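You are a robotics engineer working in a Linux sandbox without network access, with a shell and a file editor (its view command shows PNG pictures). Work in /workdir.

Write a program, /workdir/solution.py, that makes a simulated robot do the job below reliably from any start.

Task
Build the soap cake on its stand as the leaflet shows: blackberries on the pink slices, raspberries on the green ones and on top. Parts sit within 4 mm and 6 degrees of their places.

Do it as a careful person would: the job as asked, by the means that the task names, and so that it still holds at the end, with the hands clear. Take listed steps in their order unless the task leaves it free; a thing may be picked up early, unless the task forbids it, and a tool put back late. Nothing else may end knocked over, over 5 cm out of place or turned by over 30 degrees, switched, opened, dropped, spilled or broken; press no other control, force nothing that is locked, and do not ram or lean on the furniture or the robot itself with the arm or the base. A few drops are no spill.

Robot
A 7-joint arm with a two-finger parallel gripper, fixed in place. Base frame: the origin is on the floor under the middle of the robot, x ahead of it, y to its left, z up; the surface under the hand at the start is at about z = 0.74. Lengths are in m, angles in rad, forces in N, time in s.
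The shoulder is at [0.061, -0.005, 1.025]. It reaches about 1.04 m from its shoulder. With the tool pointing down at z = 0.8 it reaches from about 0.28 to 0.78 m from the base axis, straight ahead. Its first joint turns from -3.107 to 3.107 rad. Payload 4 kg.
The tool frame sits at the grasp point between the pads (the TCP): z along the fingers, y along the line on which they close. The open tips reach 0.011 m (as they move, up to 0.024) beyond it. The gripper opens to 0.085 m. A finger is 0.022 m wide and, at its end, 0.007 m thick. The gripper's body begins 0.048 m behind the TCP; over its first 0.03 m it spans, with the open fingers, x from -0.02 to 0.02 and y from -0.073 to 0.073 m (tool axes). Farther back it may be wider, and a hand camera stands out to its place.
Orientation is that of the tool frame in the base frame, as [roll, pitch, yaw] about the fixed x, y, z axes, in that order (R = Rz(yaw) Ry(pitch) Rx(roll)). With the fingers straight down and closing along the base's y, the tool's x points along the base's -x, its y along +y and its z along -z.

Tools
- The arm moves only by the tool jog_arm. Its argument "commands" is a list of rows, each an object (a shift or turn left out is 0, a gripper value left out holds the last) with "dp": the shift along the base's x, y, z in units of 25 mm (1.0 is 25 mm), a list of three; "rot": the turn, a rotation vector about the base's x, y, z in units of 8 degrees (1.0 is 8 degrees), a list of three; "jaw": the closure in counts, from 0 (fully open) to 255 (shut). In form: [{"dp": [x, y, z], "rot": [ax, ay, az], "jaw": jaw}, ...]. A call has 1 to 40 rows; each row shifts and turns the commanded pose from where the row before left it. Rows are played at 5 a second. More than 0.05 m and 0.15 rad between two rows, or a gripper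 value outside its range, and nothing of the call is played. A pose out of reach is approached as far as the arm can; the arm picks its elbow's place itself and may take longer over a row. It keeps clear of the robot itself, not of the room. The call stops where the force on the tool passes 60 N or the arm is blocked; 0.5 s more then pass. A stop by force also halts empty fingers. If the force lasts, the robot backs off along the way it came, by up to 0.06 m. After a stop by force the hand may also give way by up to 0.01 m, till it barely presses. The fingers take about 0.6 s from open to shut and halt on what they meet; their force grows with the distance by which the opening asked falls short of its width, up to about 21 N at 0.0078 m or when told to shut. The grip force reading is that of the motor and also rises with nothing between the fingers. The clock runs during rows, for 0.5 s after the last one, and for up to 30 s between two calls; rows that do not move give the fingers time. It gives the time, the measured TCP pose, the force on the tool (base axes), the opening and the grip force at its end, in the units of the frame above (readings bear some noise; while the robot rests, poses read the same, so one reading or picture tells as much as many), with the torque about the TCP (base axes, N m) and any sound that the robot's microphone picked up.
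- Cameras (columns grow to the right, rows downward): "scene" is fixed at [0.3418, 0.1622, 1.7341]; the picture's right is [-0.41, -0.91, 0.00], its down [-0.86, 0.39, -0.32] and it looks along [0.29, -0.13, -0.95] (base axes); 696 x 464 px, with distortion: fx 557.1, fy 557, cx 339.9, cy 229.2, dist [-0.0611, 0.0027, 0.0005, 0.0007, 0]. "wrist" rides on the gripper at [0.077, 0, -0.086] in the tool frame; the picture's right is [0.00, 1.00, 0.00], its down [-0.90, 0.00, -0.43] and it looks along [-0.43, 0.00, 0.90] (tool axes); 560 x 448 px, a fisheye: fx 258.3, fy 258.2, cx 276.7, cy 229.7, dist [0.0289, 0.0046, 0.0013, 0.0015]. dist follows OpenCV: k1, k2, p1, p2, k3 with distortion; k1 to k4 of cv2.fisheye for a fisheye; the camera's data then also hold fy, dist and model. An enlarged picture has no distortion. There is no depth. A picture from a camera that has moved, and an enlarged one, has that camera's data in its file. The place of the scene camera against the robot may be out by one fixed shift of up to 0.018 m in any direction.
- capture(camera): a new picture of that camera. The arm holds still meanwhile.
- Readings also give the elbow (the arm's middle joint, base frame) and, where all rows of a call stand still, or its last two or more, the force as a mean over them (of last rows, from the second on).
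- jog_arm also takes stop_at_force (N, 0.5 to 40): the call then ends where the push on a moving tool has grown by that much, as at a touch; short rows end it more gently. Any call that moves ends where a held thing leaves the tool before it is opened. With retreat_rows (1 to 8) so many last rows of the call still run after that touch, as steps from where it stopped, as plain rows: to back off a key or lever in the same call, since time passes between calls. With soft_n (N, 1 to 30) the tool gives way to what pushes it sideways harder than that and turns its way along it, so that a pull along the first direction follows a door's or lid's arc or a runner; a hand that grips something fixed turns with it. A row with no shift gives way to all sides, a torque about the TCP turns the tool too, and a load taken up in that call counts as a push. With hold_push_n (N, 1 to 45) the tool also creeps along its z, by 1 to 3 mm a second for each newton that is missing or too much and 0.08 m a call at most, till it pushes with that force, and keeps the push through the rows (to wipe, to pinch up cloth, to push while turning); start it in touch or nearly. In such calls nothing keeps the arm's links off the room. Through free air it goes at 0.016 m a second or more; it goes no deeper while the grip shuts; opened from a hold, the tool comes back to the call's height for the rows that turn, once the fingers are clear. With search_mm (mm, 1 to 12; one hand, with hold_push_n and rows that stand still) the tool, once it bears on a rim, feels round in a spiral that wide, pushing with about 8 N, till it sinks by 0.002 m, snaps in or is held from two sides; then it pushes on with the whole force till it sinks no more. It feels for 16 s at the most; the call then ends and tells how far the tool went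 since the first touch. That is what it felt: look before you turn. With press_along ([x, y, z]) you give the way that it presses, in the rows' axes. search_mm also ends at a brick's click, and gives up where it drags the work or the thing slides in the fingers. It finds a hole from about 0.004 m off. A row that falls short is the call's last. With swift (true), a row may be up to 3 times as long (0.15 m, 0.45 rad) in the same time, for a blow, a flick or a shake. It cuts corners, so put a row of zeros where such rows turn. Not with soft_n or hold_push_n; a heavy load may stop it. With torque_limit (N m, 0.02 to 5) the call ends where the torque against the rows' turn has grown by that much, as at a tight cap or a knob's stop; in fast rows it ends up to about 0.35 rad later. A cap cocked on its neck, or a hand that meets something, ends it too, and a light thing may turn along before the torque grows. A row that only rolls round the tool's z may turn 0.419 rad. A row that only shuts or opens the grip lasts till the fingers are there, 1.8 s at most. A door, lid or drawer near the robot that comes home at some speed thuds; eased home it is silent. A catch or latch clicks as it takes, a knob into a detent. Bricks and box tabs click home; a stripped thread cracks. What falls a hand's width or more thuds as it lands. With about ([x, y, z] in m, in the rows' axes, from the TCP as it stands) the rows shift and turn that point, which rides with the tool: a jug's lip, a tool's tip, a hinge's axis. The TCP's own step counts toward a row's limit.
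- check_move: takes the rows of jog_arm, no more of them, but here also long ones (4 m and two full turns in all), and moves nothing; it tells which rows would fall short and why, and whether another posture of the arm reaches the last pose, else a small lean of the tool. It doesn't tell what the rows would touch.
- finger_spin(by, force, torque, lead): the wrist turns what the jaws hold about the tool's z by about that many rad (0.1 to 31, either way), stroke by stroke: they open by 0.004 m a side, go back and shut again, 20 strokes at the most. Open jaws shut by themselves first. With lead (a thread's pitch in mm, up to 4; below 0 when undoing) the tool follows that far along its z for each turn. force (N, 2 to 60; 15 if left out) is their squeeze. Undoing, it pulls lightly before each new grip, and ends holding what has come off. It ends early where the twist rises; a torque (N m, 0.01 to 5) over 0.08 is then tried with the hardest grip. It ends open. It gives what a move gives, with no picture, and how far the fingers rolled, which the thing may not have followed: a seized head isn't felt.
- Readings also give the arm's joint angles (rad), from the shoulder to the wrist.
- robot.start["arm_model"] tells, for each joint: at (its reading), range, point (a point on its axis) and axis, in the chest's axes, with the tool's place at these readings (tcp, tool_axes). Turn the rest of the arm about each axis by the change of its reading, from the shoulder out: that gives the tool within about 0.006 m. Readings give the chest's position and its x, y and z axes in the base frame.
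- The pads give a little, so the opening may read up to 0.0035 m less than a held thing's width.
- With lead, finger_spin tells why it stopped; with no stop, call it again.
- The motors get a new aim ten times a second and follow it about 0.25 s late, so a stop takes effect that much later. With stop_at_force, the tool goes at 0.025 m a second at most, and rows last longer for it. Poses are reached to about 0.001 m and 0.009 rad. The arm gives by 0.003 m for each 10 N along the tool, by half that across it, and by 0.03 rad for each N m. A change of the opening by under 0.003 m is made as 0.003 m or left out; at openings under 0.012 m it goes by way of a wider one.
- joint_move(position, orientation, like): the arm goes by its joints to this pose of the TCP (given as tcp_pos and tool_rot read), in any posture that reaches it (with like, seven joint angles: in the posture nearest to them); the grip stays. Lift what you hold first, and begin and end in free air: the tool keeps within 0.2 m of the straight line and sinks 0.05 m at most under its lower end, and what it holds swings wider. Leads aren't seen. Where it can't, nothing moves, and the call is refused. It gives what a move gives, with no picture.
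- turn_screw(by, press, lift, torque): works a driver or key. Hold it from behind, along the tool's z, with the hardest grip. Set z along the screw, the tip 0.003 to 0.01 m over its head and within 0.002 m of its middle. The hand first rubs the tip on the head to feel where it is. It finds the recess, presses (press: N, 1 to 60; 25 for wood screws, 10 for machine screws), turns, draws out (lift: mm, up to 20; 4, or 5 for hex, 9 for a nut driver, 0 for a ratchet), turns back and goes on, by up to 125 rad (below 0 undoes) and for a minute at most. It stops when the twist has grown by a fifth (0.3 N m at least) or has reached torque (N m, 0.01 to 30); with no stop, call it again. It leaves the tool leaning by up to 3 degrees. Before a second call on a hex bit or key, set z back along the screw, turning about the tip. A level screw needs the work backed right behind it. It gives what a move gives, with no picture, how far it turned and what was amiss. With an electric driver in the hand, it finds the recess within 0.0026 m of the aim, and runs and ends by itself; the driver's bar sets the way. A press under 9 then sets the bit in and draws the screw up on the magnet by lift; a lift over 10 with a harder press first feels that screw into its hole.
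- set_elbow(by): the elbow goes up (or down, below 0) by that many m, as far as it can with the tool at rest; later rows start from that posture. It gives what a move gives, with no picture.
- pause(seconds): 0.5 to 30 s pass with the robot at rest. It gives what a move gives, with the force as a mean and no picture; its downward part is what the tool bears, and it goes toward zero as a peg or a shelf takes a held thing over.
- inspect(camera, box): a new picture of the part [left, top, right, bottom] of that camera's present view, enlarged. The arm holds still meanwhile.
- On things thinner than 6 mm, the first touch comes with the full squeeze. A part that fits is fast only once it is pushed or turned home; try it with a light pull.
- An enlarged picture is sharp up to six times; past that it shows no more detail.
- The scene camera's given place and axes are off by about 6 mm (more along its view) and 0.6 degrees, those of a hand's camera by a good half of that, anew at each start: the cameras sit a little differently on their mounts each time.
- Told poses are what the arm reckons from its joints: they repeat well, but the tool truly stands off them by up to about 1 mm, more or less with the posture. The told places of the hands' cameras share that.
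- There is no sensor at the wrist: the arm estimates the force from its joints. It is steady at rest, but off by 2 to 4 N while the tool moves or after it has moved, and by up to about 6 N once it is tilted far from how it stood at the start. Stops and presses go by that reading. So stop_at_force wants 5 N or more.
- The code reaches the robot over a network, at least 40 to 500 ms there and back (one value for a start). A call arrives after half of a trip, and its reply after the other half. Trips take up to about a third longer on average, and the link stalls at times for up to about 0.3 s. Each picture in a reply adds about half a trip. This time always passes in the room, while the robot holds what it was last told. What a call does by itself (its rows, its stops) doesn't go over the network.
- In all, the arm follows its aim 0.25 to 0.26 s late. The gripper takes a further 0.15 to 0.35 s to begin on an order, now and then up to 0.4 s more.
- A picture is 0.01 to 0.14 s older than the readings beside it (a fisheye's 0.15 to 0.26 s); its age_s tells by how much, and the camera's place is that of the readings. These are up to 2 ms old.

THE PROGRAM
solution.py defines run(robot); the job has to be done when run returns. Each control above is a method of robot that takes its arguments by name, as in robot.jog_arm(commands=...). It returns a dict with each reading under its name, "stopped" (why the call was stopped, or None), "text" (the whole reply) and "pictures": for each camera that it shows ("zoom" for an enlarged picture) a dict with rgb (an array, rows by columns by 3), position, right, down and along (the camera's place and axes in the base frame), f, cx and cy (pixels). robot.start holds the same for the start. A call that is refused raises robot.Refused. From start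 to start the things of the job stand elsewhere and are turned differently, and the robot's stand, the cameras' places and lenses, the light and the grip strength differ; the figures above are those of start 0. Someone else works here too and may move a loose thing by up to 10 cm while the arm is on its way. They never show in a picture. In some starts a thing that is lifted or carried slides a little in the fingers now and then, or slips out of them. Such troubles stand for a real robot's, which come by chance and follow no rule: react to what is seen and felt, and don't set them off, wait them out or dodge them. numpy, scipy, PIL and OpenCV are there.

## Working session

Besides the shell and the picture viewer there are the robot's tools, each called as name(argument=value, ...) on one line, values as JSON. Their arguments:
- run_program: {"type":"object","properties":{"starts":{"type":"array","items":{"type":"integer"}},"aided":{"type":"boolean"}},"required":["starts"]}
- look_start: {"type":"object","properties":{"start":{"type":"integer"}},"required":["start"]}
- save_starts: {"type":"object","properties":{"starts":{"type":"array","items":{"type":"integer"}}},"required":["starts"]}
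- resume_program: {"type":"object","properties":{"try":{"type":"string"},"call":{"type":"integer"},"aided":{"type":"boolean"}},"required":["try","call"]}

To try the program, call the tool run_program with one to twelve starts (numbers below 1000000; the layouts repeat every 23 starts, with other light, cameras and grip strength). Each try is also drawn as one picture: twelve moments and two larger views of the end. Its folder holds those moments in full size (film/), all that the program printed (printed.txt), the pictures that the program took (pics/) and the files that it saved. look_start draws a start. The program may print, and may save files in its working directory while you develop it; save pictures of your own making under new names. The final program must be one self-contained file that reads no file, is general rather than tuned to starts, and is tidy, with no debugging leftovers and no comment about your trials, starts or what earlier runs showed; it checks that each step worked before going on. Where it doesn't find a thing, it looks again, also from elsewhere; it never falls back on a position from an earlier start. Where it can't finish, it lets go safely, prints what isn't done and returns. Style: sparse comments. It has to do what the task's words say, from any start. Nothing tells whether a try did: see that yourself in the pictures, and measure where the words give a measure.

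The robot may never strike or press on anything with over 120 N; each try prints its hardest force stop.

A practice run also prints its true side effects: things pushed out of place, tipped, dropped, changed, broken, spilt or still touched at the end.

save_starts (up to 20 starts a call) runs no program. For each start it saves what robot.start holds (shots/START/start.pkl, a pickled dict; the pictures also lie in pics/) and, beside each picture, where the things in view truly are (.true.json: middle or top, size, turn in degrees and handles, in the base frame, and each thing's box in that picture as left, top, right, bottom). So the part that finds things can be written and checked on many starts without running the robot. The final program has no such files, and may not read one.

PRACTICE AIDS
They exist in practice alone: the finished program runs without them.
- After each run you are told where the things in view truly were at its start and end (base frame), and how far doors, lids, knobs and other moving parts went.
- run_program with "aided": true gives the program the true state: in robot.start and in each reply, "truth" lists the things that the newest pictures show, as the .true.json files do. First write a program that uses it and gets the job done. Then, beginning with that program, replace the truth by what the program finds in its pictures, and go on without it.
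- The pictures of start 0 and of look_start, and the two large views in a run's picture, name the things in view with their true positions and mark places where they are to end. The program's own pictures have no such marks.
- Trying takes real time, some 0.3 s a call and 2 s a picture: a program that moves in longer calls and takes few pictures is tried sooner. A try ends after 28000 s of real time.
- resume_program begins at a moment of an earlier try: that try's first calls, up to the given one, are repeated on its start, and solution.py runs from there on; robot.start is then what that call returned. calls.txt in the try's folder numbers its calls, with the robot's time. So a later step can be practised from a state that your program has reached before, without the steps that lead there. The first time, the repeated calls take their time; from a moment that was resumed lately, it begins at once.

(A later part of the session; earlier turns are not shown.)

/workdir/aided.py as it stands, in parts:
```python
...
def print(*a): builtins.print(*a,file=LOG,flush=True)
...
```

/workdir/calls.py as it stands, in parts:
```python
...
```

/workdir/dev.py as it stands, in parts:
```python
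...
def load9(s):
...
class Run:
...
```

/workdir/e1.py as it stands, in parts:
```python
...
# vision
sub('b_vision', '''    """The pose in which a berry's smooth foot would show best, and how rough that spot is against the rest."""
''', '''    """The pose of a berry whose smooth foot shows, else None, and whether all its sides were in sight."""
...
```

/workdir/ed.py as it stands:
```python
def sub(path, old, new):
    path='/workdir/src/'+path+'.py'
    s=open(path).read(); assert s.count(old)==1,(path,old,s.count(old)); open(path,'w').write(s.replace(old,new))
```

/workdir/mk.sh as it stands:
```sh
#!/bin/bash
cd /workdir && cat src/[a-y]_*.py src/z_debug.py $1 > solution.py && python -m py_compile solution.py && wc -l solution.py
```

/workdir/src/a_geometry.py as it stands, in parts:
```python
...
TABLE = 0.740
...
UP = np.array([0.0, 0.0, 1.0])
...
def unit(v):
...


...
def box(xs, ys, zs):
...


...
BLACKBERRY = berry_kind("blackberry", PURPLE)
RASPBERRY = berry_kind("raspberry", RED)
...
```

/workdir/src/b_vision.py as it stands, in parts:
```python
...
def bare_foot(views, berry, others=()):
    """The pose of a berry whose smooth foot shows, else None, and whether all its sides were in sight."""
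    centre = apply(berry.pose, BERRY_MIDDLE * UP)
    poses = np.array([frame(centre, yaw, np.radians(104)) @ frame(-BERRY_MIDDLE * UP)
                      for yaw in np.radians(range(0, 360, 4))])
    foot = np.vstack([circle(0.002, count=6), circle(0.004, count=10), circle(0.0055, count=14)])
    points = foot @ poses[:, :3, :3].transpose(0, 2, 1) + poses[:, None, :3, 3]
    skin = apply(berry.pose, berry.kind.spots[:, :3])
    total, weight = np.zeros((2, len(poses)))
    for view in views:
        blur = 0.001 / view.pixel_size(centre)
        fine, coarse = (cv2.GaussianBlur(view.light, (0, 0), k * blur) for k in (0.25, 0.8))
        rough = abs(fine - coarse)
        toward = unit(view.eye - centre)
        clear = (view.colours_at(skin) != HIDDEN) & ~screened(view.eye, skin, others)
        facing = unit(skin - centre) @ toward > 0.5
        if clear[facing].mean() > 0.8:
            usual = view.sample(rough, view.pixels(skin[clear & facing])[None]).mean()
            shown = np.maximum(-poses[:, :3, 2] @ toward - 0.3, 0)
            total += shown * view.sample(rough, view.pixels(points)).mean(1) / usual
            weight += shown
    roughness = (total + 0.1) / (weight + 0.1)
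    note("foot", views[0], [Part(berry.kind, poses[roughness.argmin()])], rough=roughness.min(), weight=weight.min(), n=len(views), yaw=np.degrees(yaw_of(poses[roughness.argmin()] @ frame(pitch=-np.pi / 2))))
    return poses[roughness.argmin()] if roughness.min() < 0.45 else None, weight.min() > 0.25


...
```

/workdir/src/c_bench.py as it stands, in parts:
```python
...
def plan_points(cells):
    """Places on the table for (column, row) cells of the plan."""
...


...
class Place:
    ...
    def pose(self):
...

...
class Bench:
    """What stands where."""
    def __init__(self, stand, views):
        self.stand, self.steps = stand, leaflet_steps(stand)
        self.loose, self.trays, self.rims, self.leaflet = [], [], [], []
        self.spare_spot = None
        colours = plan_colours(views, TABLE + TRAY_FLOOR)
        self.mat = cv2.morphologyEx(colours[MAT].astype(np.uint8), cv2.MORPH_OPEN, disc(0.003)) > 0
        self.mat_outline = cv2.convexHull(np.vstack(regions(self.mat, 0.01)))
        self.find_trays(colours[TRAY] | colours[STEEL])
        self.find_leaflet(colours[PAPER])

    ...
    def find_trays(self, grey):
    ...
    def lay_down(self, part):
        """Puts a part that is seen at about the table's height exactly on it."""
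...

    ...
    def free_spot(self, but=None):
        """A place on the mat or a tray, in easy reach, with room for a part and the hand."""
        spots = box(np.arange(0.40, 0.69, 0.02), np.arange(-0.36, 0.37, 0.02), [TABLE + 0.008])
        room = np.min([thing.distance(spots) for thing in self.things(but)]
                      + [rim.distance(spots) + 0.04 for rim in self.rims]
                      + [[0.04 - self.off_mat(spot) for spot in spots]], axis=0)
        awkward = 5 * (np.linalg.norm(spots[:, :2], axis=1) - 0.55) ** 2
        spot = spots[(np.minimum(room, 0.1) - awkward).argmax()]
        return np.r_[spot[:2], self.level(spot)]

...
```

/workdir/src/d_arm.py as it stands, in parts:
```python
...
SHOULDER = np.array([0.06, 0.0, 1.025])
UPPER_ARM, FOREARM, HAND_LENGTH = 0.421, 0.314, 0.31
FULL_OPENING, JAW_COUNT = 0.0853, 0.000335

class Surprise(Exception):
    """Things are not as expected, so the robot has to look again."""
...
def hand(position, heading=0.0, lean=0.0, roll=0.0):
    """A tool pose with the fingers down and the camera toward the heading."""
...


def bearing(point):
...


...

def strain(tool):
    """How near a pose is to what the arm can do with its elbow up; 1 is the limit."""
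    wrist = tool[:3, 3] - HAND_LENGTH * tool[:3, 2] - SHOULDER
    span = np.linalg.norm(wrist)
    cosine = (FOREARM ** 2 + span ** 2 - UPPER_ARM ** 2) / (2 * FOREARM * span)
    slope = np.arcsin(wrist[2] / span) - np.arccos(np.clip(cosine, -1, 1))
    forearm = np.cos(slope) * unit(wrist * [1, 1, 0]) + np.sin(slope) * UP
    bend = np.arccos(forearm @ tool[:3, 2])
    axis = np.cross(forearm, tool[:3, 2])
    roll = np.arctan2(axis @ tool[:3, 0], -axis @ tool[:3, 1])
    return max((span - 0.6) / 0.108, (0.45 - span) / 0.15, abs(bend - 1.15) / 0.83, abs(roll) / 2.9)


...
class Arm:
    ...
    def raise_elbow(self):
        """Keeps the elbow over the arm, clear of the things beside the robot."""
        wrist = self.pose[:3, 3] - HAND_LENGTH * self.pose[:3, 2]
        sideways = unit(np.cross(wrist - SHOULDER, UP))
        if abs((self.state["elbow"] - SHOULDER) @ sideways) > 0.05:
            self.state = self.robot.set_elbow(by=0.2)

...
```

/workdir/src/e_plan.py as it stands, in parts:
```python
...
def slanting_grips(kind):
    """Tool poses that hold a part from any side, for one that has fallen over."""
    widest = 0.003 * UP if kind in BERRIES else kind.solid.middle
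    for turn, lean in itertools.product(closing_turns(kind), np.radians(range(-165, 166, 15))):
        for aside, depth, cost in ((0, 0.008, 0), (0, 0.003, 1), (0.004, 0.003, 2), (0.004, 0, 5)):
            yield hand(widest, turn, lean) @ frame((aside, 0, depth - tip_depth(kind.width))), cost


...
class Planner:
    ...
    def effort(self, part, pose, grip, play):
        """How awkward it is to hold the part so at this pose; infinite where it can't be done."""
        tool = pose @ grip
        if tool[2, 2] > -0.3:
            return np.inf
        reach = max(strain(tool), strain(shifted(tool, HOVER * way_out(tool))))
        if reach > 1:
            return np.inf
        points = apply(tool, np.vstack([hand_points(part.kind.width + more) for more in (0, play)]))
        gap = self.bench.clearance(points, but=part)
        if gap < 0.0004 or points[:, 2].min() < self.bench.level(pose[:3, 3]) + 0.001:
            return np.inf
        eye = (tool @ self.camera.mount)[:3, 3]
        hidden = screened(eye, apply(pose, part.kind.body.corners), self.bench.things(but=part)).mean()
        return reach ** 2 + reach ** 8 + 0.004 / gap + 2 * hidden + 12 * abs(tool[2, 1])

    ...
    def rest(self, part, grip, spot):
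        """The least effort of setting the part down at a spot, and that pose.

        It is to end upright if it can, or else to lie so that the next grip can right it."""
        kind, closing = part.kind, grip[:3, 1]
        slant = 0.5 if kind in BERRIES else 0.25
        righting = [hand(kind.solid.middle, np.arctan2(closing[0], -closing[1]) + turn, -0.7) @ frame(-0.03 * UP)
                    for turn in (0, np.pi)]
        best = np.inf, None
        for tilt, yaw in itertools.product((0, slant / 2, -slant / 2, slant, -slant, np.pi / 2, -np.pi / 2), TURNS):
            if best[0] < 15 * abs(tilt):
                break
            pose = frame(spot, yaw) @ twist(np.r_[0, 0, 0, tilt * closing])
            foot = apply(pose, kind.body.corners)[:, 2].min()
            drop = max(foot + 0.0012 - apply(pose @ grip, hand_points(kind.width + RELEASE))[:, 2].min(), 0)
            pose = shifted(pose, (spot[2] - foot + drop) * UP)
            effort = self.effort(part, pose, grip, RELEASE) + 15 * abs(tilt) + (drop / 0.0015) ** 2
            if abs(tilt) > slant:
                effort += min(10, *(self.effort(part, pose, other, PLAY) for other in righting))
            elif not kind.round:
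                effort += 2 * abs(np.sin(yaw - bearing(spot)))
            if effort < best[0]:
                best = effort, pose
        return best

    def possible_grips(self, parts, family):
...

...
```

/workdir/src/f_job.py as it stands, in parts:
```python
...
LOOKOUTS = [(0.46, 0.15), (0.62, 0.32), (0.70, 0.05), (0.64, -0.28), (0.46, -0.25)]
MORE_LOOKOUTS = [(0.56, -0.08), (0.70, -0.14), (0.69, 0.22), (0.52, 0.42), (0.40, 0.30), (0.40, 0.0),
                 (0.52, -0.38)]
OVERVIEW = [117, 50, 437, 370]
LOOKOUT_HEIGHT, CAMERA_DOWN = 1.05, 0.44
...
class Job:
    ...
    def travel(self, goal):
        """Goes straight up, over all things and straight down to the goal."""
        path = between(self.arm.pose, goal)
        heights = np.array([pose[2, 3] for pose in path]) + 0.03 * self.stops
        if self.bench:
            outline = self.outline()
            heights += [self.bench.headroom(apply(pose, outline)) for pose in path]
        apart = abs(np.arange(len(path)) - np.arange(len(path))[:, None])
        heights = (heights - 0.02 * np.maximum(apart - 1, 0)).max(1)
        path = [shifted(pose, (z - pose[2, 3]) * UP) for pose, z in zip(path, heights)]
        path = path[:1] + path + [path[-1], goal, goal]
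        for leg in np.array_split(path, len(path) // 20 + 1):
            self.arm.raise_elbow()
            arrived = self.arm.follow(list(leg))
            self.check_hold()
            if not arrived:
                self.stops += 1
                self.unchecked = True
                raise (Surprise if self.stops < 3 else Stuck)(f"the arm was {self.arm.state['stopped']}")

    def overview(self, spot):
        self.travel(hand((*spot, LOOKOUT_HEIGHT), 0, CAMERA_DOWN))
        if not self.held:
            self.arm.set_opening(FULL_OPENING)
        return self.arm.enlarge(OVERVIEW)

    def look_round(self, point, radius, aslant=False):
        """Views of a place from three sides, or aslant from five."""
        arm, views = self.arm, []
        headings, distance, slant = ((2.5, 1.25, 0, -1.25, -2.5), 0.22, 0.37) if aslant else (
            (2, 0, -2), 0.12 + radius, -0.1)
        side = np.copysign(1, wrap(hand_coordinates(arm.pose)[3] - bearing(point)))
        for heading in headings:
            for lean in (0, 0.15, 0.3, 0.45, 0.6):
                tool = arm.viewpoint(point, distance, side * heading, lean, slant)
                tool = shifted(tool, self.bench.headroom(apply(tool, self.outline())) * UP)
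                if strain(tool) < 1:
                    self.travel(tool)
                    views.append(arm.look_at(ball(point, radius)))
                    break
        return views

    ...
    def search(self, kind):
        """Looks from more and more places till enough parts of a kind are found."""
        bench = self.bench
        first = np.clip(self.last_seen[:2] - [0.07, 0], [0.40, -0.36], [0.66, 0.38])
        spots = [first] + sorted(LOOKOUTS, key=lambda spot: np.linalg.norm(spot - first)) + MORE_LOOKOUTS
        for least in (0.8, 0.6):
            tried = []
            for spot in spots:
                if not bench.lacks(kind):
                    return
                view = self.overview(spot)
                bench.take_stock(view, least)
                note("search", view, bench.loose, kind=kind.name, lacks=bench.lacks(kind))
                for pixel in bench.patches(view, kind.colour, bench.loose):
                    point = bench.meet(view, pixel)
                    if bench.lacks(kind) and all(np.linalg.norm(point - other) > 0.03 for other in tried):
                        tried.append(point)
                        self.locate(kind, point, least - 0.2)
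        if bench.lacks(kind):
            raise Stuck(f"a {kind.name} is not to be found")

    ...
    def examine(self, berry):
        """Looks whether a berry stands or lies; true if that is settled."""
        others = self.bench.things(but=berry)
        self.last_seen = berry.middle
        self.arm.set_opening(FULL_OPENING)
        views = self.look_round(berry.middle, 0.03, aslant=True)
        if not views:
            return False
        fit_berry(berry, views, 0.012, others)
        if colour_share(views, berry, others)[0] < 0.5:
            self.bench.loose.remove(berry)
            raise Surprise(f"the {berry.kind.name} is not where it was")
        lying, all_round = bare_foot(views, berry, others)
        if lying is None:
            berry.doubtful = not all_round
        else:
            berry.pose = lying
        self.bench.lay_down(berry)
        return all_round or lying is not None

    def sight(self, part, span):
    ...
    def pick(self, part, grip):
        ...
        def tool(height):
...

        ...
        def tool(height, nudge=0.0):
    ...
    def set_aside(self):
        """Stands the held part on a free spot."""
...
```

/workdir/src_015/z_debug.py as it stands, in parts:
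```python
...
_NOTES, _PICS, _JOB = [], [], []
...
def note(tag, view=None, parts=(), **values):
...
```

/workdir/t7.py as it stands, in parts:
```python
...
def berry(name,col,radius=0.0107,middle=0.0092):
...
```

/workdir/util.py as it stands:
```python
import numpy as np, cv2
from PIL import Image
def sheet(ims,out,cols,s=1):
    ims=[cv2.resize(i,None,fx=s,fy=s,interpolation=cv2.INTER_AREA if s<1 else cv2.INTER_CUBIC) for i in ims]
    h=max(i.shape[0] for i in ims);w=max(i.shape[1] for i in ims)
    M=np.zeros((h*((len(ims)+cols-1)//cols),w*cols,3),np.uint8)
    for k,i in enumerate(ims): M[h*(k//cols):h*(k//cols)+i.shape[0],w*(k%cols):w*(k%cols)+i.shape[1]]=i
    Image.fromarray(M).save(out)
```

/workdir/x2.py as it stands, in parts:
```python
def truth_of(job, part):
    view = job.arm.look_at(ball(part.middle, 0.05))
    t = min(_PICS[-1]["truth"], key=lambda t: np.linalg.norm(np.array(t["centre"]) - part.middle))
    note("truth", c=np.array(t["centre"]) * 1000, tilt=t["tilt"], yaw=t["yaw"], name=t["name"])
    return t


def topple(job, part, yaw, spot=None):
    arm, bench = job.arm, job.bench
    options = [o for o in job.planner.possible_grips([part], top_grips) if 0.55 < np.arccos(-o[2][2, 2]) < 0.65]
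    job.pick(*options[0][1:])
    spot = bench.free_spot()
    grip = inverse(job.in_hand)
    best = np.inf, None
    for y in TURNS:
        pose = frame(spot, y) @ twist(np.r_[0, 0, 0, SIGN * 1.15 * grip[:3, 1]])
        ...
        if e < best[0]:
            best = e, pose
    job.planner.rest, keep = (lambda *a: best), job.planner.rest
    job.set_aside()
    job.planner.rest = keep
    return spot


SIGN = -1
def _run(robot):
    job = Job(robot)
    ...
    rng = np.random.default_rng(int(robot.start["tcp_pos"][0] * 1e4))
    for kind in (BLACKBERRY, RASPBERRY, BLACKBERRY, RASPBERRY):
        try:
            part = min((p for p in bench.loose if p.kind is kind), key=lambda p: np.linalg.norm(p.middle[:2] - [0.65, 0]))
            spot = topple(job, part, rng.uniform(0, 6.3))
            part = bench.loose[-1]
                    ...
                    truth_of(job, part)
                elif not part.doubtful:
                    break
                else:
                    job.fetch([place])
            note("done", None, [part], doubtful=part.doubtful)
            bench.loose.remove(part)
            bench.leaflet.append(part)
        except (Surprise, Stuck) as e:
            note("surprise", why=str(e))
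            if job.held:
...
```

View /workdir/tmp/foot.png

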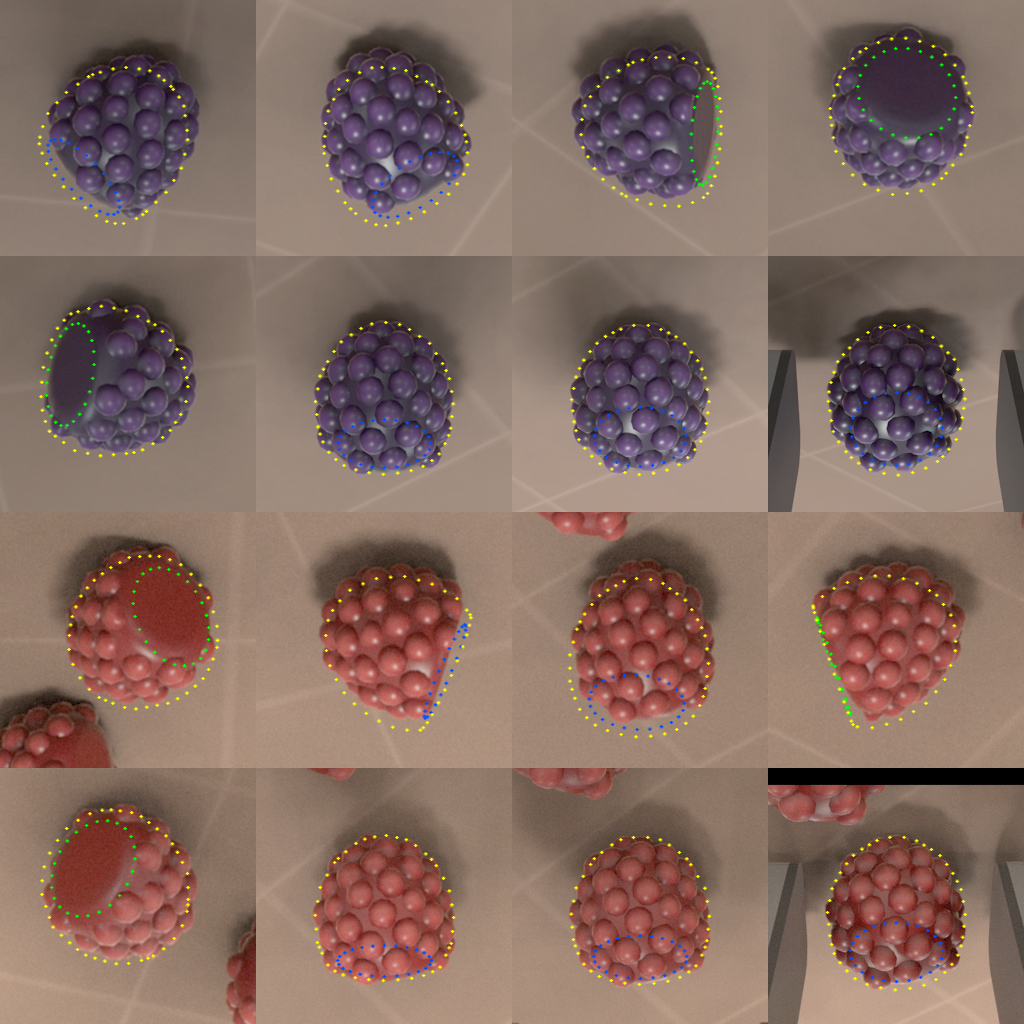

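```bash
cd /workdir && python - <<'EOF'
from ed import sub
sub('e_plan','((0, 0.008, 0), (0, 0.003, 1), (0.004, 0.003, 2), (0.004, 0, 5))','((0, 0.008, 0), (0, 0.005, 1), (0.004, 0.005, 2), (-0.004, 0.005, 2))')
sub('e_plan','(drop / 0.0015) ** 2','(drop / 0.003) ** 2')
sub('f_job','''        lying, all_round = bare_foot(views, berry, others)
''','''        self.bench.lay_down(berry)
        lying, all_round = bare_foot(views, berry, others)
''')
sub('f_job','''            berry.pose = lying
        self.bench.lay_down(berry)
''','''            berry.pose = lying
''')
# shelf
sub('d_arm','''def strain(tool):
    """How near a pose is to what the arm can do with its elbow up; 1 is the limit."""
    wrist = tool[:3, 3] - HAND_LENGTH * tool[:3, 2] - SHOULDER
''','''def to_wrist(tool):
    return tool[:3, 3] - HAND_LENGTH * tool[:3, 2] - SHOULDER


def elbow_room(tool, corner):
    """How far to the left of an upright corner the arm passes, with its elbow up."""
    return np.cross(corner - SHOULDER, unit(to_wrist(tool) * [1, 1, 0]))[2]


def strain(tool):
    """How near a pose is to what the arm can do with its elbow up; 1 is the limit."""
    wrist = to_wrist(tool)
''')
sub('d_arm','''        wrist = self.pose[:3, 3] - HAND_LENGTH * self.pose[:3, 2]
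        sideways = unit(np.cross(wrist - SHOULDER, UP))
''','''        sideways = unit(np.cross(to_wrist(self.pose), UP))
''')
sub('d_arm','''FULL_OPENING, JAW_COUNT''','''ELBOW_ROOM = 0.14
FULL_OPENING, JAW_COUNT''')
sub('c_bench','''        self.find_trays(colours''','''        left_edge = plan_points(self.mat_outline[:, 0])[:, 1].max()
        self.shelf = np.array([0.25, left_edge - 0.76, 0])   # the corner of the rack on the robot's right
        self.find_trays(colours''')
sub('e_plan','''        if reach > 1:
            return np.inf
''','''        room = elbow_room(tool, self.bench.shelf)
        if reach > 1 or room < ELBOW_ROOM:
            return np.inf
''')
sub('e_plan','''        return reach ** 2 + reach ** 8 + 0.004 / gap + 2 * hidden + 12 * abs(tool[2, 1])''','''        cramped = 0.004 / gap + 20 * max(0.2 - room, 0)
        return reach ** 2 + reach ** 8 + cramped + 2 * hidden + 12 * abs(tool[2, 1])''')
sub('c_bench','''        spots = box(np.arange(0.40, 0.69, 0.02), np.arange(-0.36, 0.37, 0.02), [TABLE + 0.008])
''','''        spots = box(np.arange(0.40, 0.69, 0.02), self.shelf[1] + np.arange(0.18, 0.73, 0.02), [TABLE + 0.008])
''')
sub('f_job','''        for leg in np.array_split(path, len(path) // 20 + 1):
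''','''        cramped = self.bench and min(elbow_room(pose, self.bench.shelf) for pose in path) < 0.22
        for leg in np.array_split(path, len(path) // (7 if cramped else 20) + 1):
''')
sub('f_job','''        self.travel(hand((*spot, LOOKOUT_HEIGHT), 0, CAMERA_DOWN))
''','''        self.travel(hand((*spot, LOOKOUT_HEIGHT), min(bearing(spot), 0), CAMERA_DOWN))
''')
sub('f_job','''            for lean in (0, 0.15, 0.3, 0.45, 0.6):
''','''            for lean in (0, 0.15, -0.15, 0.3, -0.3, 0.45, 0.6):
''')
sub('f_job','''                if strain(tool) < 1:
''','''                if strain(tool) < 1 and elbow_room(tool, self.bench.shelf) > ELBOW_ROOM:
''')
sub('f_job','''(0.40, 0.0),
                 (0.52, -0.38)]''','''(0.40, 0.0),
                 (0.58, -0.35)]''')
sub('f_job','''        first = np.clip(self.last_seen[:2] - [0.07, 0], [0.40, -0.36], [0.66, 0.38])
''','''        first = np.clip(self.last_seen[:2] - [0.07, 0], [0.40, -0.2], [0.66, 0.38])
''')
EOF
./mk.sh x2.py; cat t2.py | head -30; python - <<'EOF'
from dev import *
for sp in LOOKOUTS+MORE_LOOKOUTS+[(0.4,-0.2)]:
    t=hand((*sp,LOOKOUT_HEIGHT),min(bearing(sp),0),CAMERA_DOWN); print(sp,round(elbow_room(t,np.array([0.25,-0.28,0])),3),round(strain(t),2))
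for s in range(12):
    D,cam,V,st,t=load9(s); b=Bench(st,V[:5]); print(s,(b.shelf*1000).round(),end='; ')
EOF
```

```text
1867 solution.py
from dev import *
for s in range(12):
    D,cam,V,st,t=load9(s); V=V[:5]
    for v in V: v.sort_colours()
    t0=time.time(); B=Bench(st,V)
    for v in V: B.take_stock(v,0.6)
    T=list({tuple(t['centre']):t for t in D['truth']}.values()); err=[]
    for p in B.loose:
        u=min(T,key=lambda t:np.linalg.norm(np.array(t['centre'])-p.middle)); e=np.array(u['centre'])[:2]-p.pose[:2,3]
        if np.linalg.norm(e)<0.02: err.append([np.linalg.norm(e)*1000,0 if p.kind.round else abs(wrap(np.degrees(yaw_of(p.pose))-u['yaw'],360))])
    print(s,len(B.loose),[k.name for k in KINDS if B.lacks(k)],np.max(err,0),np.sort([p.match for p in B.loose])[:3],round(time.time()-t0,1),B.free_spot(st.middle))
(0.46, 0.15) 0.337 0.39
(0.62, 0.32) 0.338 0.26
(0.7, 0.05) 0.297 0.27
(0.64, -0.28) 0.17 0.27
(0.46, -0.25) 0.137 0.47
(0.56, -0.08) 0.246 0.45
(0.7, -0.14) 0.233 0.24
(0.69, 0.22) 0.333 0.22
(0.52, 0.42) 0.322 0.35
(0.4, 0.3) 0.316 0.4
(0.4, 0.0) 0.28 0.54
(0.58, -0.35) 0.126 0.3
(0.4, -0.2) 0.145 0.47
0 [ 250. -374.    0.]; 1 [ 250. -374.    0.]; 2 [ 250. -377.    0.]; 3 [ 250. -278.    0.]; 4 [ 250. -377.    0.]; 5 [ 250. -275.    0.]; 6 [ 250. -377.    0.]; 7 [ 250. -377.    0.]; 8 [ 250. -425.    0.]; 9 [ 250. -377.    0.]; 10 [ 250. -374.    0.]; 11 [ 250. -377.    0.]; 
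```

```bash
cd /workdir && python - <<'EOF'
from ed import sub
sub('f_job','(0.58, -0.35)]','(0.6, -0.33)]')
s=open('x2.py').read()
s=s.replace('''    job.set_aside()
    job.planner.rest = keep
''','''    try:
        job.set_aside()
    finally:
        job.planner.rest = keep
''').replace('''    job.pick(*options[0][1:])
''','''    if not options:
        bench.loose.remove(part)
        bench.leaflet.append(part)
        raise Surprise("no leaning grip")
    job.pick(*options[0][1:])
''').replace('''            bench.loose.remove(part)
            bench.leaflet.append(part)
        except''','''            bench.loose.remove(part)
            bench.leaflet.append(part)
        except''').replace("(BLACKBERRY, RASPBERRY, BLACKBERRY, RASPBERRY)","(BLACKBERRY, RASPBERRY, BLACKBERRY, RASPBERRY, BLACKBERRY)").replace('''            part = min(''','''            if not any(p.kind is kind for p in bench.loose):
                continue
            part = min(''').replace('''    t = min(_PICS[-1]["truth"], key=lambda t: np.linalg.norm(np.array(t["centre"]) - part.middle))
''','''    t = min(_PICS[-1]["truth"], key=lambda t: np.linalg.norm(np.array(t["centre"]) - part.middle))
    if np.linalg.norm(np.array(t["centre"]) - part.middle) > 0.025:
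        return note("truth", name="not listed")
''')
open('x2.py','w').write(s)
EOF
./mk.sh x2.py
```

```text
1877 solution.py
```

run_program(starts=[0,5], aided=true)

```text
start 0: the program ran to its end; ended at 664 s after 346 calls; force stops 0; side effects: none; picture: runs/018_start0/film.png
truly, at the start (base frame, m): cake stand middle [0.55, 0.033, 0.766], turned -98.0 degrees; pink cake slice middle [0.532, 0.317, 0.771], turned 90.0 degrees; soap blackberry middle [0.722, 0.343, 0.754], turned -90.0 degrees; green cake slice middle [0.629, 0.317, 0.771], turned 90.0 degrees; big soap raspberry middle [0.722, 0.243, 0.754], turned -90.0 degrees; pink cake slice middle [0.532, -0.29, 0.771], turned -84.0 degrees; soap blackberry middle [0.722, 0.293, 0.754], turned -90.0 degrees; green cake slice middle [0.618, -0.183, 0.771], turned 96.0 degrees; big soap raspberry middle [0.722, 0.193, 0.754], turned -90.0 degrees; pink cake slice middle [0.629, -0.28, 0.771], turned -84.0 degrees; soap blackberry middle [0.708, -0.147, 0.754], turned -84.0 degrees; green cake slice middle [0.522, -0.193, 0.771], turned 96.0 degrees; big soap raspberry middle [0.719, -0.246, 0.754], turned -84.0 degrees; pink cake slice middle [0.629, 0.219, 0.771], turned -90.0 degrees; soap blackberry middle [0.713, -0.197, 0.754], turned -84.0 degrees; green cake slice middle [0.532, 0.219, 0.771], turned -90.0 degrees
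truly, at the end (base frame, m): cake stand middle [0.55, 0.033, 0.766], turned -98.0 degrees; pink cake slice middle [0.533, 0.316, 0.771], turned 90.0 degrees; soap blackberry middle [0.723, 0.343, 0.754], turned -90.0 degrees; green cake slice middle [0.63, 0.316, 0.771], turned 90.0 degrees; big soap raspberry middle [0.723, 0.243, 0.754], turned -90.0 degrees; pink cake slice middle [0.532, -0.29, 0.771], turned -84.0 degrees; soap blackberry middle [0.723, 0.293, 0.754], turned -90.0 degrees; green cake slice middle [0.618, -0.183, 0.771], turned 96.0 degrees; big soap raspberry middle [0.457, 0.292, 0.749], turned -164.0 degrees; pink cake slice middle [0.629, -0.28, 0.771], turned -84.0 degrees; soap blackberry middle [0.399, 0.325, 0.75], turned -86.0 degrees; green cake slice middle [0.522, -0.193, 0.771], turned 96.0 degrees; big soap raspberry middle [0.719, -0.246, 0.754], turned -84.0 degrees; pink cake slice middle [0.63, 0.219, 0.771], turned -90.0 degrees; soap blackberry middle [0.543, -0.115, 0.749], turned 91.0 degrees; green cake slice middle [0.534, 0.219, 0.771], turned -92.0 degrees

start 5: the program ran to its end; ended at 428 s after 224 calls; force stops 0; side effects: none; picture: runs/018_start5/film.png
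truly, at the start (base frame, m): cake stand middle [0.573, 0.144, 0.766], turned -88.0 degrees; pink cake slice middle [0.465, 0.417, 0.771], turned 89.0 degrees; soap blackberry middle [0.655, 0.441, 0.754], turned -91.0 degrees; green cake slice middle [0.562, 0.416, 0.771], turned 89.0 degrees; big soap raspberry middle [0.653, 0.341, 0.754], turned -91.0 degrees; pink cake slice middle [0.522, -0.179, 0.771], turned -92.0 degrees; soap blackberry middle [0.654, 0.391, 0.754], turned -91.0 degrees; green cake slice middle [0.623, -0.085, 0.771], turned 88.0 degrees; big soap raspberry middle [0.653, 0.291, 0.754], turned -91.0 degrees; pink cake slice middle [0.619, -0.183, 0.771], turned -92.0 degrees; soap blackberry middle [0.717, -0.063, 0.754], turned -92.0 degrees; green cake slice middle [0.526, -0.081, 0.771], turned 88.0 degrees; big soap raspberry middle [0.713, -0.163, 0.754], turned -92.0 degrees; pink cake slice middle [0.56, 0.319, 0.771], turned -91.0 degrees; soap blackberry middle [0.715, -0.113, 0.754], turned -92.0 degrees; green cake slice middle [0.463, 0.32, 0.771], turned -91.0 degrees
truly, at the end (base frame, m): cake stand middle [0.573, 0.144, 0.766], turned -88.0 degrees; pink cake slice middle [0.465, 0.417, 0.771], turned 89.0 degrees; soap blackberry middle [0.655, 0.441, 0.754], turned -91.0 degrees; green cake slice middle [0.562, 0.416, 0.771], turned 89.0 degrees; big soap raspberry middle [0.653, 0.341, 0.754], turned -91.0 degrees; pink cake slice middle [0.523, -0.181, 0.771], turned -92.0 degrees; soap blackberry middle [0.654, 0.391, 0.754], turned -91.0 degrees; green cake slice middle [0.624, -0.087, 0.771], turned 88.0 degrees; big soap raspberry middle [0.653, 0.291, 0.754], turned -91.0 degrees; pink cake slice middle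 [0.62, -0.185, 0.771], turned -92.0 degrees; soap blackberry middle [0.537, 0.002, 0.749], turned -113.0 degrees; green cake slice middle [0.52, -0.101, 0.771], turned -2.0 degrees; soap blackberry middle [0.581, 0.078, 0.795], turned -175.0 degrees; big soap raspberry middle [0.423, 0.211, 0.749], turned 166.0 degrees; tall cake round middle [0.739, 0.137, 0.777], turned 75.0 degrees; small cake round middle [0.766, 0.04, 0.758], turned 94.0 degrees
```

```bash
cd /workdir && for s in 0 5; do cut -c1-120 runs/018_start$s/log.txt | grep -v -E " sight | held "; done
```

```text
c24 calibrated v5 stand [549.8, 33.3, 766.1] edges=1.00 yaw=-8.00
c34 gripped    opening=0.0209 slack=[0.1 -0.1 0.6] lean=0.60
c45 aside  blackberry [392.9, 329.8, 754.2] tilt=65.66
c46 truth    c=[390.0 327.0 749.0] tilt=104 yaw=33.00 name=soap blackberry
c60 foot v15 blackberry [389.4, 327.2, 748.6] rough=0.33 weight=0.67 n=5 yaw=156.00
c72 gripped    opening=0.0197 slack=[0.3 -0.1 0.1] lean=1.57
c82 aside  blackberry [402.1, 318.9, 755.4] tilt=28.60
c83 truth    c=[399.0 325.0 750.0] tilt=0 yaw=-86.00 name=soap blackberry
c97 foot v25 blackberry [400.3, 324.4, 748.6] rough=0.90 weight=0.66 n=5 yaw=-40.00
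c97 done  blackberry [399.2, 325.3, 750.5] doubtful=False
c97 surprise    why=no leaning grip
c108 gripped    opening=0.0209 slack=[-0.1 -0.5 -1.1] lean=0.60
c116 aside  blackberry [447.8, 236.6, 755.1] tilt=66.00
c117 truth    c=[454.0 224.0 749.0] tilt=104 yaw=95.00 name=soap blackberry
c121 search v35 green slice [629.5, 317.6, 771.0] kind=blackberry lacks=True
c123 search v36 green slice [629.5, 317.6, 771.0] kind=blackberry lacks=True
c125 search v37 green slice [629.5, 317.6, 771.0] kind=blackberry lacks=True
c127 search v38 green slice [629.5, 317.6, 771.0] kind=blackberry lacks=True
c131 search v39 green slice [629.5, 317.6, 771.0] kind=blackberry lacks=True
c134 search v40 green slice [629.5, 317.6, 771.0] kind=blackberry lacks=True
c136 search v41 green slice [629.5, 317.6, 771.0] kind=blackberry lacks=True
c138 search v42 green slice [629.5, 317.6, 771.0] kind=blackberry lacks=True
c140 search v43 green slice [629.5, 317.6, 771.0] kind=blackberry lacks=True
c142 search v44 green slice [629.5, 317.6, 771.0] kind=blackberry lacks=True
c144 search v45 green slice [629.5, 317.6, 771.0] kind=blackberry lacks=True
c146 search v46 green slice [629.5, 317.6, 771.0] kind=blackberry lacks=True
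c149 search v47 green slice [629.5, 317.6, 771.0] kind=blackberry lacks=True
c153 search v48 green slice [629.5, 317.6, 771.0] kind=blackberry lacks=True
c155 search v49 green slice [629.5, 317.6, 771.0] kind=blackberry lacks=True
c157 search v50 green slice [629.5, 317.6, 771.0] kind=blackberry lacks=True
c159 search v51 green slice [629.5, 317.6, 771.0] kind=blackberry lacks=True
c163 search v52 green slice [629.5, 317.6, 771.0] kind=blackberry lacks=True
c165 search v53 green slice [629.5, 317.6, 771.0] kind=blackberry lacks=True
c167 search v54 green slice [629.5, 317.6, 771.0] kind=blackberry lacks=True
c169 search v55 green slice [629.5, 317.6, 771.0] kind=blackberry lacks=True
c171 search v56 green slice [629.5, 317.6, 771.0] kind=blackberry lacks=True
c173 search v57 green slice [629.5, 317.6, 771.0] kind=blackberry lacks=True
c175 search v58 green slice [629.5, 317.6, 771.0] kind=blackberry lacks=True
c177 search v59 green slice [629.5, 317.6, 771.0] kind=blackberry lacks=True
c180 search v60 green slice [629.5, 317.6, 771.0] kind=blackberry lacks=True
c180 surprise    why=a blackberry is not to be found
c190 gripped    opening=0.0197 slack=[0.1 -0.1 0.3] lean=0.60
c199 aside  raspberry [458.8, 294.1, 754.0] tilt=66.46
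c200 truth    c=[457.0 292.0 749.0] tilt=104 yaw=-164.00 name=big soap raspberry
c204 search v66 green slice [629.5, 317.6, 771.0] kind=raspberry lacks=True
c206 search v67 green slice [629.5, 317.6, 771.0] kind=raspberry lacks=True
c208 search v68 green slice [629.5, 317.6, 771.0] kind=raspberry lacks=True
c210 search v69 green slice [629.5, 317.6, 771.0] kind=raspberry lacks=True
c214 search v70 green slice [629.5, 317.6, 771.0] kind=raspberry lacks=True
c217 search v71 green slice [629.5, 317.6, 771.0] kind=raspberry lacks=True
c219 search v72 green slice [629.5, 317.6, 771.0] kind=raspberry lacks=True
c221 search v73 green slice [629.5, 317.6, 771.0] kind=raspberry lacks=True
c223 search v74 green slice [629.5, 317.6, 771.0] kind=raspberry lacks=True
c225 search v75 green slice [629.5, 317.6, 771.0] kind=raspberry lacks=True
c227 search v76 green slice [629.5, 317.6, 771.0] kind=raspberry lacks=True
c229 search v77 green slice [629.5, 317.6, 771.0] kind=raspberry lacks=True
c232 search v78 green slice [629.5, 317.6, 771.0] kind=raspberry lacks=True
c236 search v79 green slice [629.5, 317.6, 771.0] kind=raspberry lacks=True
c238 search v80 green slice [629.5, 317.6, 771.0] kind=raspberry lacks=True
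c240 search v81 green slice [629.5, 317.6, 771.0] kind=raspberry lacks=True
c242 search v82 green slice [629.5, 317.6, 771.0] kind=raspberry lacks=True
c246 search v83 green slice [629.5, 317.6, 771.0] kind=raspberry lacks=True
c248 search v84 green slice [629.5, 317.6, 771.0] kind=raspberry lacks=True
c250 search v85 green slice [629.5, 317.6, 771.0] kind=raspberry lacks=True
c252 search v86 green slice [629.5, 317.6, 771.0] kind=raspberry lacks=True
c254 search v87 green slice [629.5, 317.6, 771.0] kind=raspberry lacks=True
c256 search v88 green slice [629.5, 317.6, 771.0] kind=raspberry lacks=True
c258 search v89 green slice [629.5, 317.6, 771.0] kind=raspberry lacks=True
c260 search v90 green slice [629.5, 317.6, 771.0] kind=raspberry lacks=True
c263 search v91 green slice [629.5, 317.6, 771.0] kind=raspberry lacks=True
c263 surprise    why=a raspberry is not to be found
c273 gripped    opening=0.022 slack=[0.2 -0.9 -0.6] lean=0.60
c280 aside  blackberry [540.7, -116.2, 751.3] tilt=0.32
c281 truth    c=[543.0 -115.0 749.0] tilt=104 yaw=91.00 name=soap blackberry
c285 search v97 green slice [629.5, 317.6, 771.0] kind=blackberry lacks=True
c288 search v98 green slice [629.5, 317.6, 771.0] kind=blackberry lacks=True
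c291 search v99 green slice [629.5, 317.6, 771.0] kind=blackberry lacks=True
c294 search v100 green slice [629.5, 317.6, 771.0] kind=blackberry lacks=True
c296 search v101 green slice [629.5, 317.6, 771.0] kind=blackberry lacks=True
c299 search v102 green slice [629.5, 317.6, 771.0] kind=blackberry lacks=True
c301 search v103 green slice [629.5, 317.6, 771.0] kind=blackberry lacks=True
c303 search v104 green slice [629.5, 317.6, 771.0] kind=blackberry lacks=True
c305 search v105 green slice [629.5, 317.6, 771.0] kind=blackberry lacks=True
c307 search v106 green slice [629.5, 317.6, 771.0] kind=blackberry lacks=True
c309 search v107 green slice [629.5, 317.6, 771.0] kind=blackberry lacks=True
c311 search v108 green slice [629.5, 317.6, 771.0] kind=blackberry lacks=True
c314 search v109 green slice [629.5, 317.6, 771.0] kind=blackberry lacks=True
c317 search v110 green slice [629.5, 317.6, 771.0] kind=blackberry lacks=True
c320 search v111 green slice [629.5, 317.6, 771.0] kind=blackberry lacks=True
c324 search v112 green slice [629.5, 317.6, 771.0] kind=blackberry lacks=True
c327 search v113 green slice [629.5, 317.6, 771.0] kind=blackberry lacks=True
c329 search v114 green slice [629.5, 317.6, 771.0] kind=blackberry lacks=True
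c331 search v115 green slice [629.5, 317.6, 771.0] kind=blackberry lacks=True
c333 search v116 green slice [629.5, 317.6, 771.0] kind=blackberry lacks=True
c335 search v117 green slice [629.5, 317.6, 771.0] kind=blackberry lacks=True
c337 search v118 green slice [629.5, 317.6, 771.0] kind=blackberry lacks=True
c339 search v119 green slice [629.5, 317.6, 771.0] kind=blackberry lacks=True
c341 search v120 green slice [629.5, 317.6, 771.0] kind=blackberry lacks=True
c343 search v121 green slice [629.5, 317.6, 771.0] kind=blackberry lacks=True
c346 search v122 green slice [629.5, 317.6, 771.0] kind=blackberry lacks=True
c346 surprise    why=a blackberry is not to be found
calls 346 pics 123 cpu 43 sim 664.2
c25 calibrated v5 stand [573.4, 144.6, 766.3] edges=1.00 yaw=2.25
c35 gripped    opening=0.0195 slack=[-0.9 -0.7 0.3] lean=0.60
c44 aside  blackberry [529.9, 1.5, 754.4] tilt=66.01
c45 truth    c=[537.0 2.0 749.0] tilt=104 yaw=-113.00 name=soap blackberry
c62 foot v15 blackberry [536.6, 3.1, 748.6] rough=0.34 weight=0.68 n=5 yaw=20.00
c72 gripped    opening=0.0525 slack=[-0.4 -0.8 0.2] lean=0
c79 aside  green slice [539.7, -77.6, 770.9] tilt=0.11
c80 truth    c=[539.0 -78.0 771.0] tilt=0 yaw=0 name=green cake slice
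c80 done  green slice [539.7, -77.6, 771.0] doubtful=False
c88 gripped    opening=0.0195 slack=[0.2 -0.2 0.1] lean=0.60
c99 aside  raspberry [391.3, 361.2, 754.1] tilt=65.95
c100 truth    c=[388.0 361.0 749.0] tilt=104 yaw=63.00 name=big soap raspberry
c115 foot v30 raspberry [388.0, 360.7, 748.6] rough=0.46 weight=0.69 n=5 yaw=-172.00
c115 done  raspberry [389.5, 360.9, 750.5] doubtful=False
c115 surprise    why=no leaning grip
c126 gripped    opening=0.0195 slack=[-0.4 0.4 0.4] lean=0.60
c134 aside  raspberry [422.2, 213.0, 754.2] tilt=65.89
c135 truth    name=not listed
c140 search v40 green slice [625.2, -85.7, 771.0] kind=raspberry lacks=True
c142 search v41 green slice [625.2, -85.7, 771.0] kind=raspberry lacks=True
c144 search v42 green slice [625.2, -85.7, 771.0] kind=raspberry lacks=True
c146 search v43 green slice [625.2, -85.7, 771.0] kind=raspberry lacks=True
c150 search v44 green slice [625.2, -85.7, 771.0] kind=raspberry lacks=True
c153 search v45 green slice [625.2, -85.7, 771.0] kind=raspberry lacks=True
c156 search v46 green slice [625.2, -85.7, 771.0] kind=raspberry lacks=True
c158 search v47 green slice [625.2, -85.7, 771.0] kind=raspberry lacks=True
c160 search v48 green slice [625.2, -85.7, 771.0] kind=raspberry lacks=True
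c162 search v49 green slice [625.2, -85.7, 771.0] kind=raspberry lacks=True
c164 search v50 green slice [625.2, -85.7, 771.0] kind=raspberry lacks=True
c166 search v51 green slice [625.2, -85.7, 771.0] kind=raspberry lacks=True
c172 search v52 green slice [625.2, -85.7, 771.0] kind=raspberry lacks=True
c177 search v53 green slice [625.2, -85.7, 771.0] kind=raspberry lacks=True
c179 search v54 green slice [625.2, -85.7, 771.0] kind=raspberry lacks=True
c181 search v55 green slice [625.2, -85.7, 771.0] kind=raspberry lacks=True
c183 search v56 green slice [625.2, -85.7, 771.0] kind=raspberry lacks=True
c187 search v57 green slice [625.2, -85.7, 771.0] kind=raspberry lacks=True
c190 search v58 green slice [625.2, -85.7, 771.0] kind=raspberry lacks=True
c193 search v59 green slice [625.2, -85.7, 771.0] kind=raspberry lacks=True
c195 search v60 green slice [625.2, -85.7, 771.0] kind=raspberry lacks=True
c197 search v61 green slice [625.2, -85.7, 771.0] kind=raspberry lacks=True
c199 search v62 green slice [625.2, -85.7, 771.0] kind=raspberry lacks=True
c201 search v63 green slice [625.2, -85.7, 771.0] kind=raspberry lacks=True
c203 search v64 green slice [625.2, -85.7, 771.0] kind=raspberry lacks=True
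c209 search v65 green slice [625.2, -85.7, 771.0] kind=raspberry lacks=True
c209 surprise    why=a raspberry is not to be found
c222 gripped    opening=0.0195 slack=[0.1 0.5 0.7] lean=0.60
c224 surprise    why=the blackberry slipped out of the fingers
calls 224 pics 69 cpu 29 sim 428.1
```

```bash
cd /workdir && python - <<'EOF'
from dev import *
R=Run('018_start5'); last=None
for i,p in enumerate(R.D['pics']):
    for t in p['truth'] or []:
        if t['name'].startswith('green') and t['centre'][1]<0:
            k=t['centre'][0]>0.6
            if last is None: last={}
            if last.get(k)!=t['centre']: print(i,t['centre'],t['yaw'],(R.tools[i][:3,3]*1000).round())
            last[k]=t['centre']
EOF
python calls.py 018_start5 72 92 | cut -c1-130
```

```text
0 [0.623, -0.085, 0.771] 88.0 [ 460.  150. 1050.]
0 [0.526, -0.081, 0.771] 88.0 [ 460.  150. 1050.]
14 [0.624, -0.087, 0.771] 88.0 [545.   2. 805.]
14 [0.527, -0.084, 0.771] 88.0 [545.   2. 805.]
23 [0.54, -0.08, 0.839] 0.0 [540. -78. 859.]
24 [0.539, -0.078, 0.771] 0.0 [540. -74. 830.]
35 [0.52, -0.101, 0.771] -2.0 [ 711. -208.  843.]
72 jog_a 2  {'jaw': 255} [527.8 -83.8 789.9] [-2  0  0] w 52.5 el [ 318 -126 1330] [0.1, -0.9, -1.0] 
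    gripped None
73 set_e 0   [527.9 -84.1 789.9] [-2  0  0] w 52.5 el [ 321 -112 1335] [0.2, -1.4, -1.4] 
74 jog_a 18   [540.2 -77.7 859.4] [-90   0   0] w 52.5 el [ 301  -34 1367] [-1.2, 1.6, -1.8] 
    held 23
76 jog_a 13 7  [538.3 -75.5 799.4] [-90   1   0] w 52.5 el [ 333  -29 1342] [0.2, -0.4, -0.8] 
77 jog_a 6 7  [539.2 -74.5 791.5] [-90   1   0] w 52.5 el [ 338  -29 1339] [-0.9, -0.5, 1.0] 
78 jog_a 2  {'jaw': 76} [539.1 -74.6 789.4] [-90   1   0] w 59.5 el [ 339  -29 1338] [-0.1, 1.3, -1.1] 
79 jog_a 4   [539.8 -74.4 829.5] [-90   1   0] w 59.5 el [ 317  -29 1357] [-2.6, 1.7, -0.7] 
    aside None
    truth None
    done None
81 jog_a 2  {'jaw': 159} [539.6 -74.5 829.2] [-90   1   0] w 31.5 el [ 317  -29 1357] [-2.7, 1.8, -0.8] 
82 jog_a 12   [ 715.  -157.9  842.5] [-82  34   0] w 31.5 el [ 414   64 1242] [0.0, 1.4, -0.6] 
    sight 25
84 jog_a 9 7  [ 712.9 -160.7  807.3] [-82  34   0] w 31.5 el [ 423   63 1227] [0.3, 1.8, -0.4] 
    sight 26
86 jog_a 8 7  [ 713.  -159.9  772.2] [-81  34   0] w 31.5 el [ 432   66 1206] [-0.8, 1.3, 0.8] 
    sight 27
88 jog_a 2  {'jaw': 255} [ 713.  -160.   772.4] [-81  34   0] w 19.5 el [ 432   66 1206] [-0.6, 1.0, 0.9] 
    gripped None
89 set_e 0   [ 713.  -160.   772.4] [-81  34   0] w 19.5 el [ 434   43 1213] [-0.4, -0.4, 1.2] 
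90 jog_a 17   [603.4   9.7 842.4] [ 4 13  0] w 19.5 el [ 314  -97 1346] [0.2, 1.2, 0.1] 
91 set_e 0   [603.7   9.7 842.7] [ 4 13  0] w 19.5 el [ 310  -38 1360] [-0.6, 0.2, 1.2] 
92 jog_a 16   [478.7 203.4 841.6] [101 -12   0] w 19.5 el [ 334   55 1338] [-1.2, -0.6, -1.2] 
```

```bash
cd /workdir && python - <<'EOF'
from ed import sub
sub('c_bench','awkward = 5 * (np','awkward = 1.5 * (np')
sub('b_vision','roughness.min() < 0.45','roughness.min() < 0.6')
s=open('x2.py').read()
s=s.replace('''    rng = ''','''    bench.lacks = lambda kind: False
    rng = ''').replace('''            bench.loose.remove(part)
            bench.leaflet.append(part)
        except''','''            if not part.doubtful:
                job.pick(*job.planner.possible_grips([part], top_grips)[0][1:])
                free, bench.free_spot = bench.free_spot, lambda: home
                job.set_aside()
                bench.free_spot = free
                part = bench.loose[-1]
            bench.loose.remove(part)
            bench.leaflet.append(part)
        except''').replace('''            spot = topple(''','''            home = part.pose[:3, 3].copy()
            spot = topple(''').replace("0.55 < np.arccos(-o[2][2, 2]) < 0.65","0.55 < np.arccos(-o[2][2, 2]) < 0.8")
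open('x2.py','w').write(s)
EOF
./mk.sh x2.py
```

```text
1885 solution.py
```

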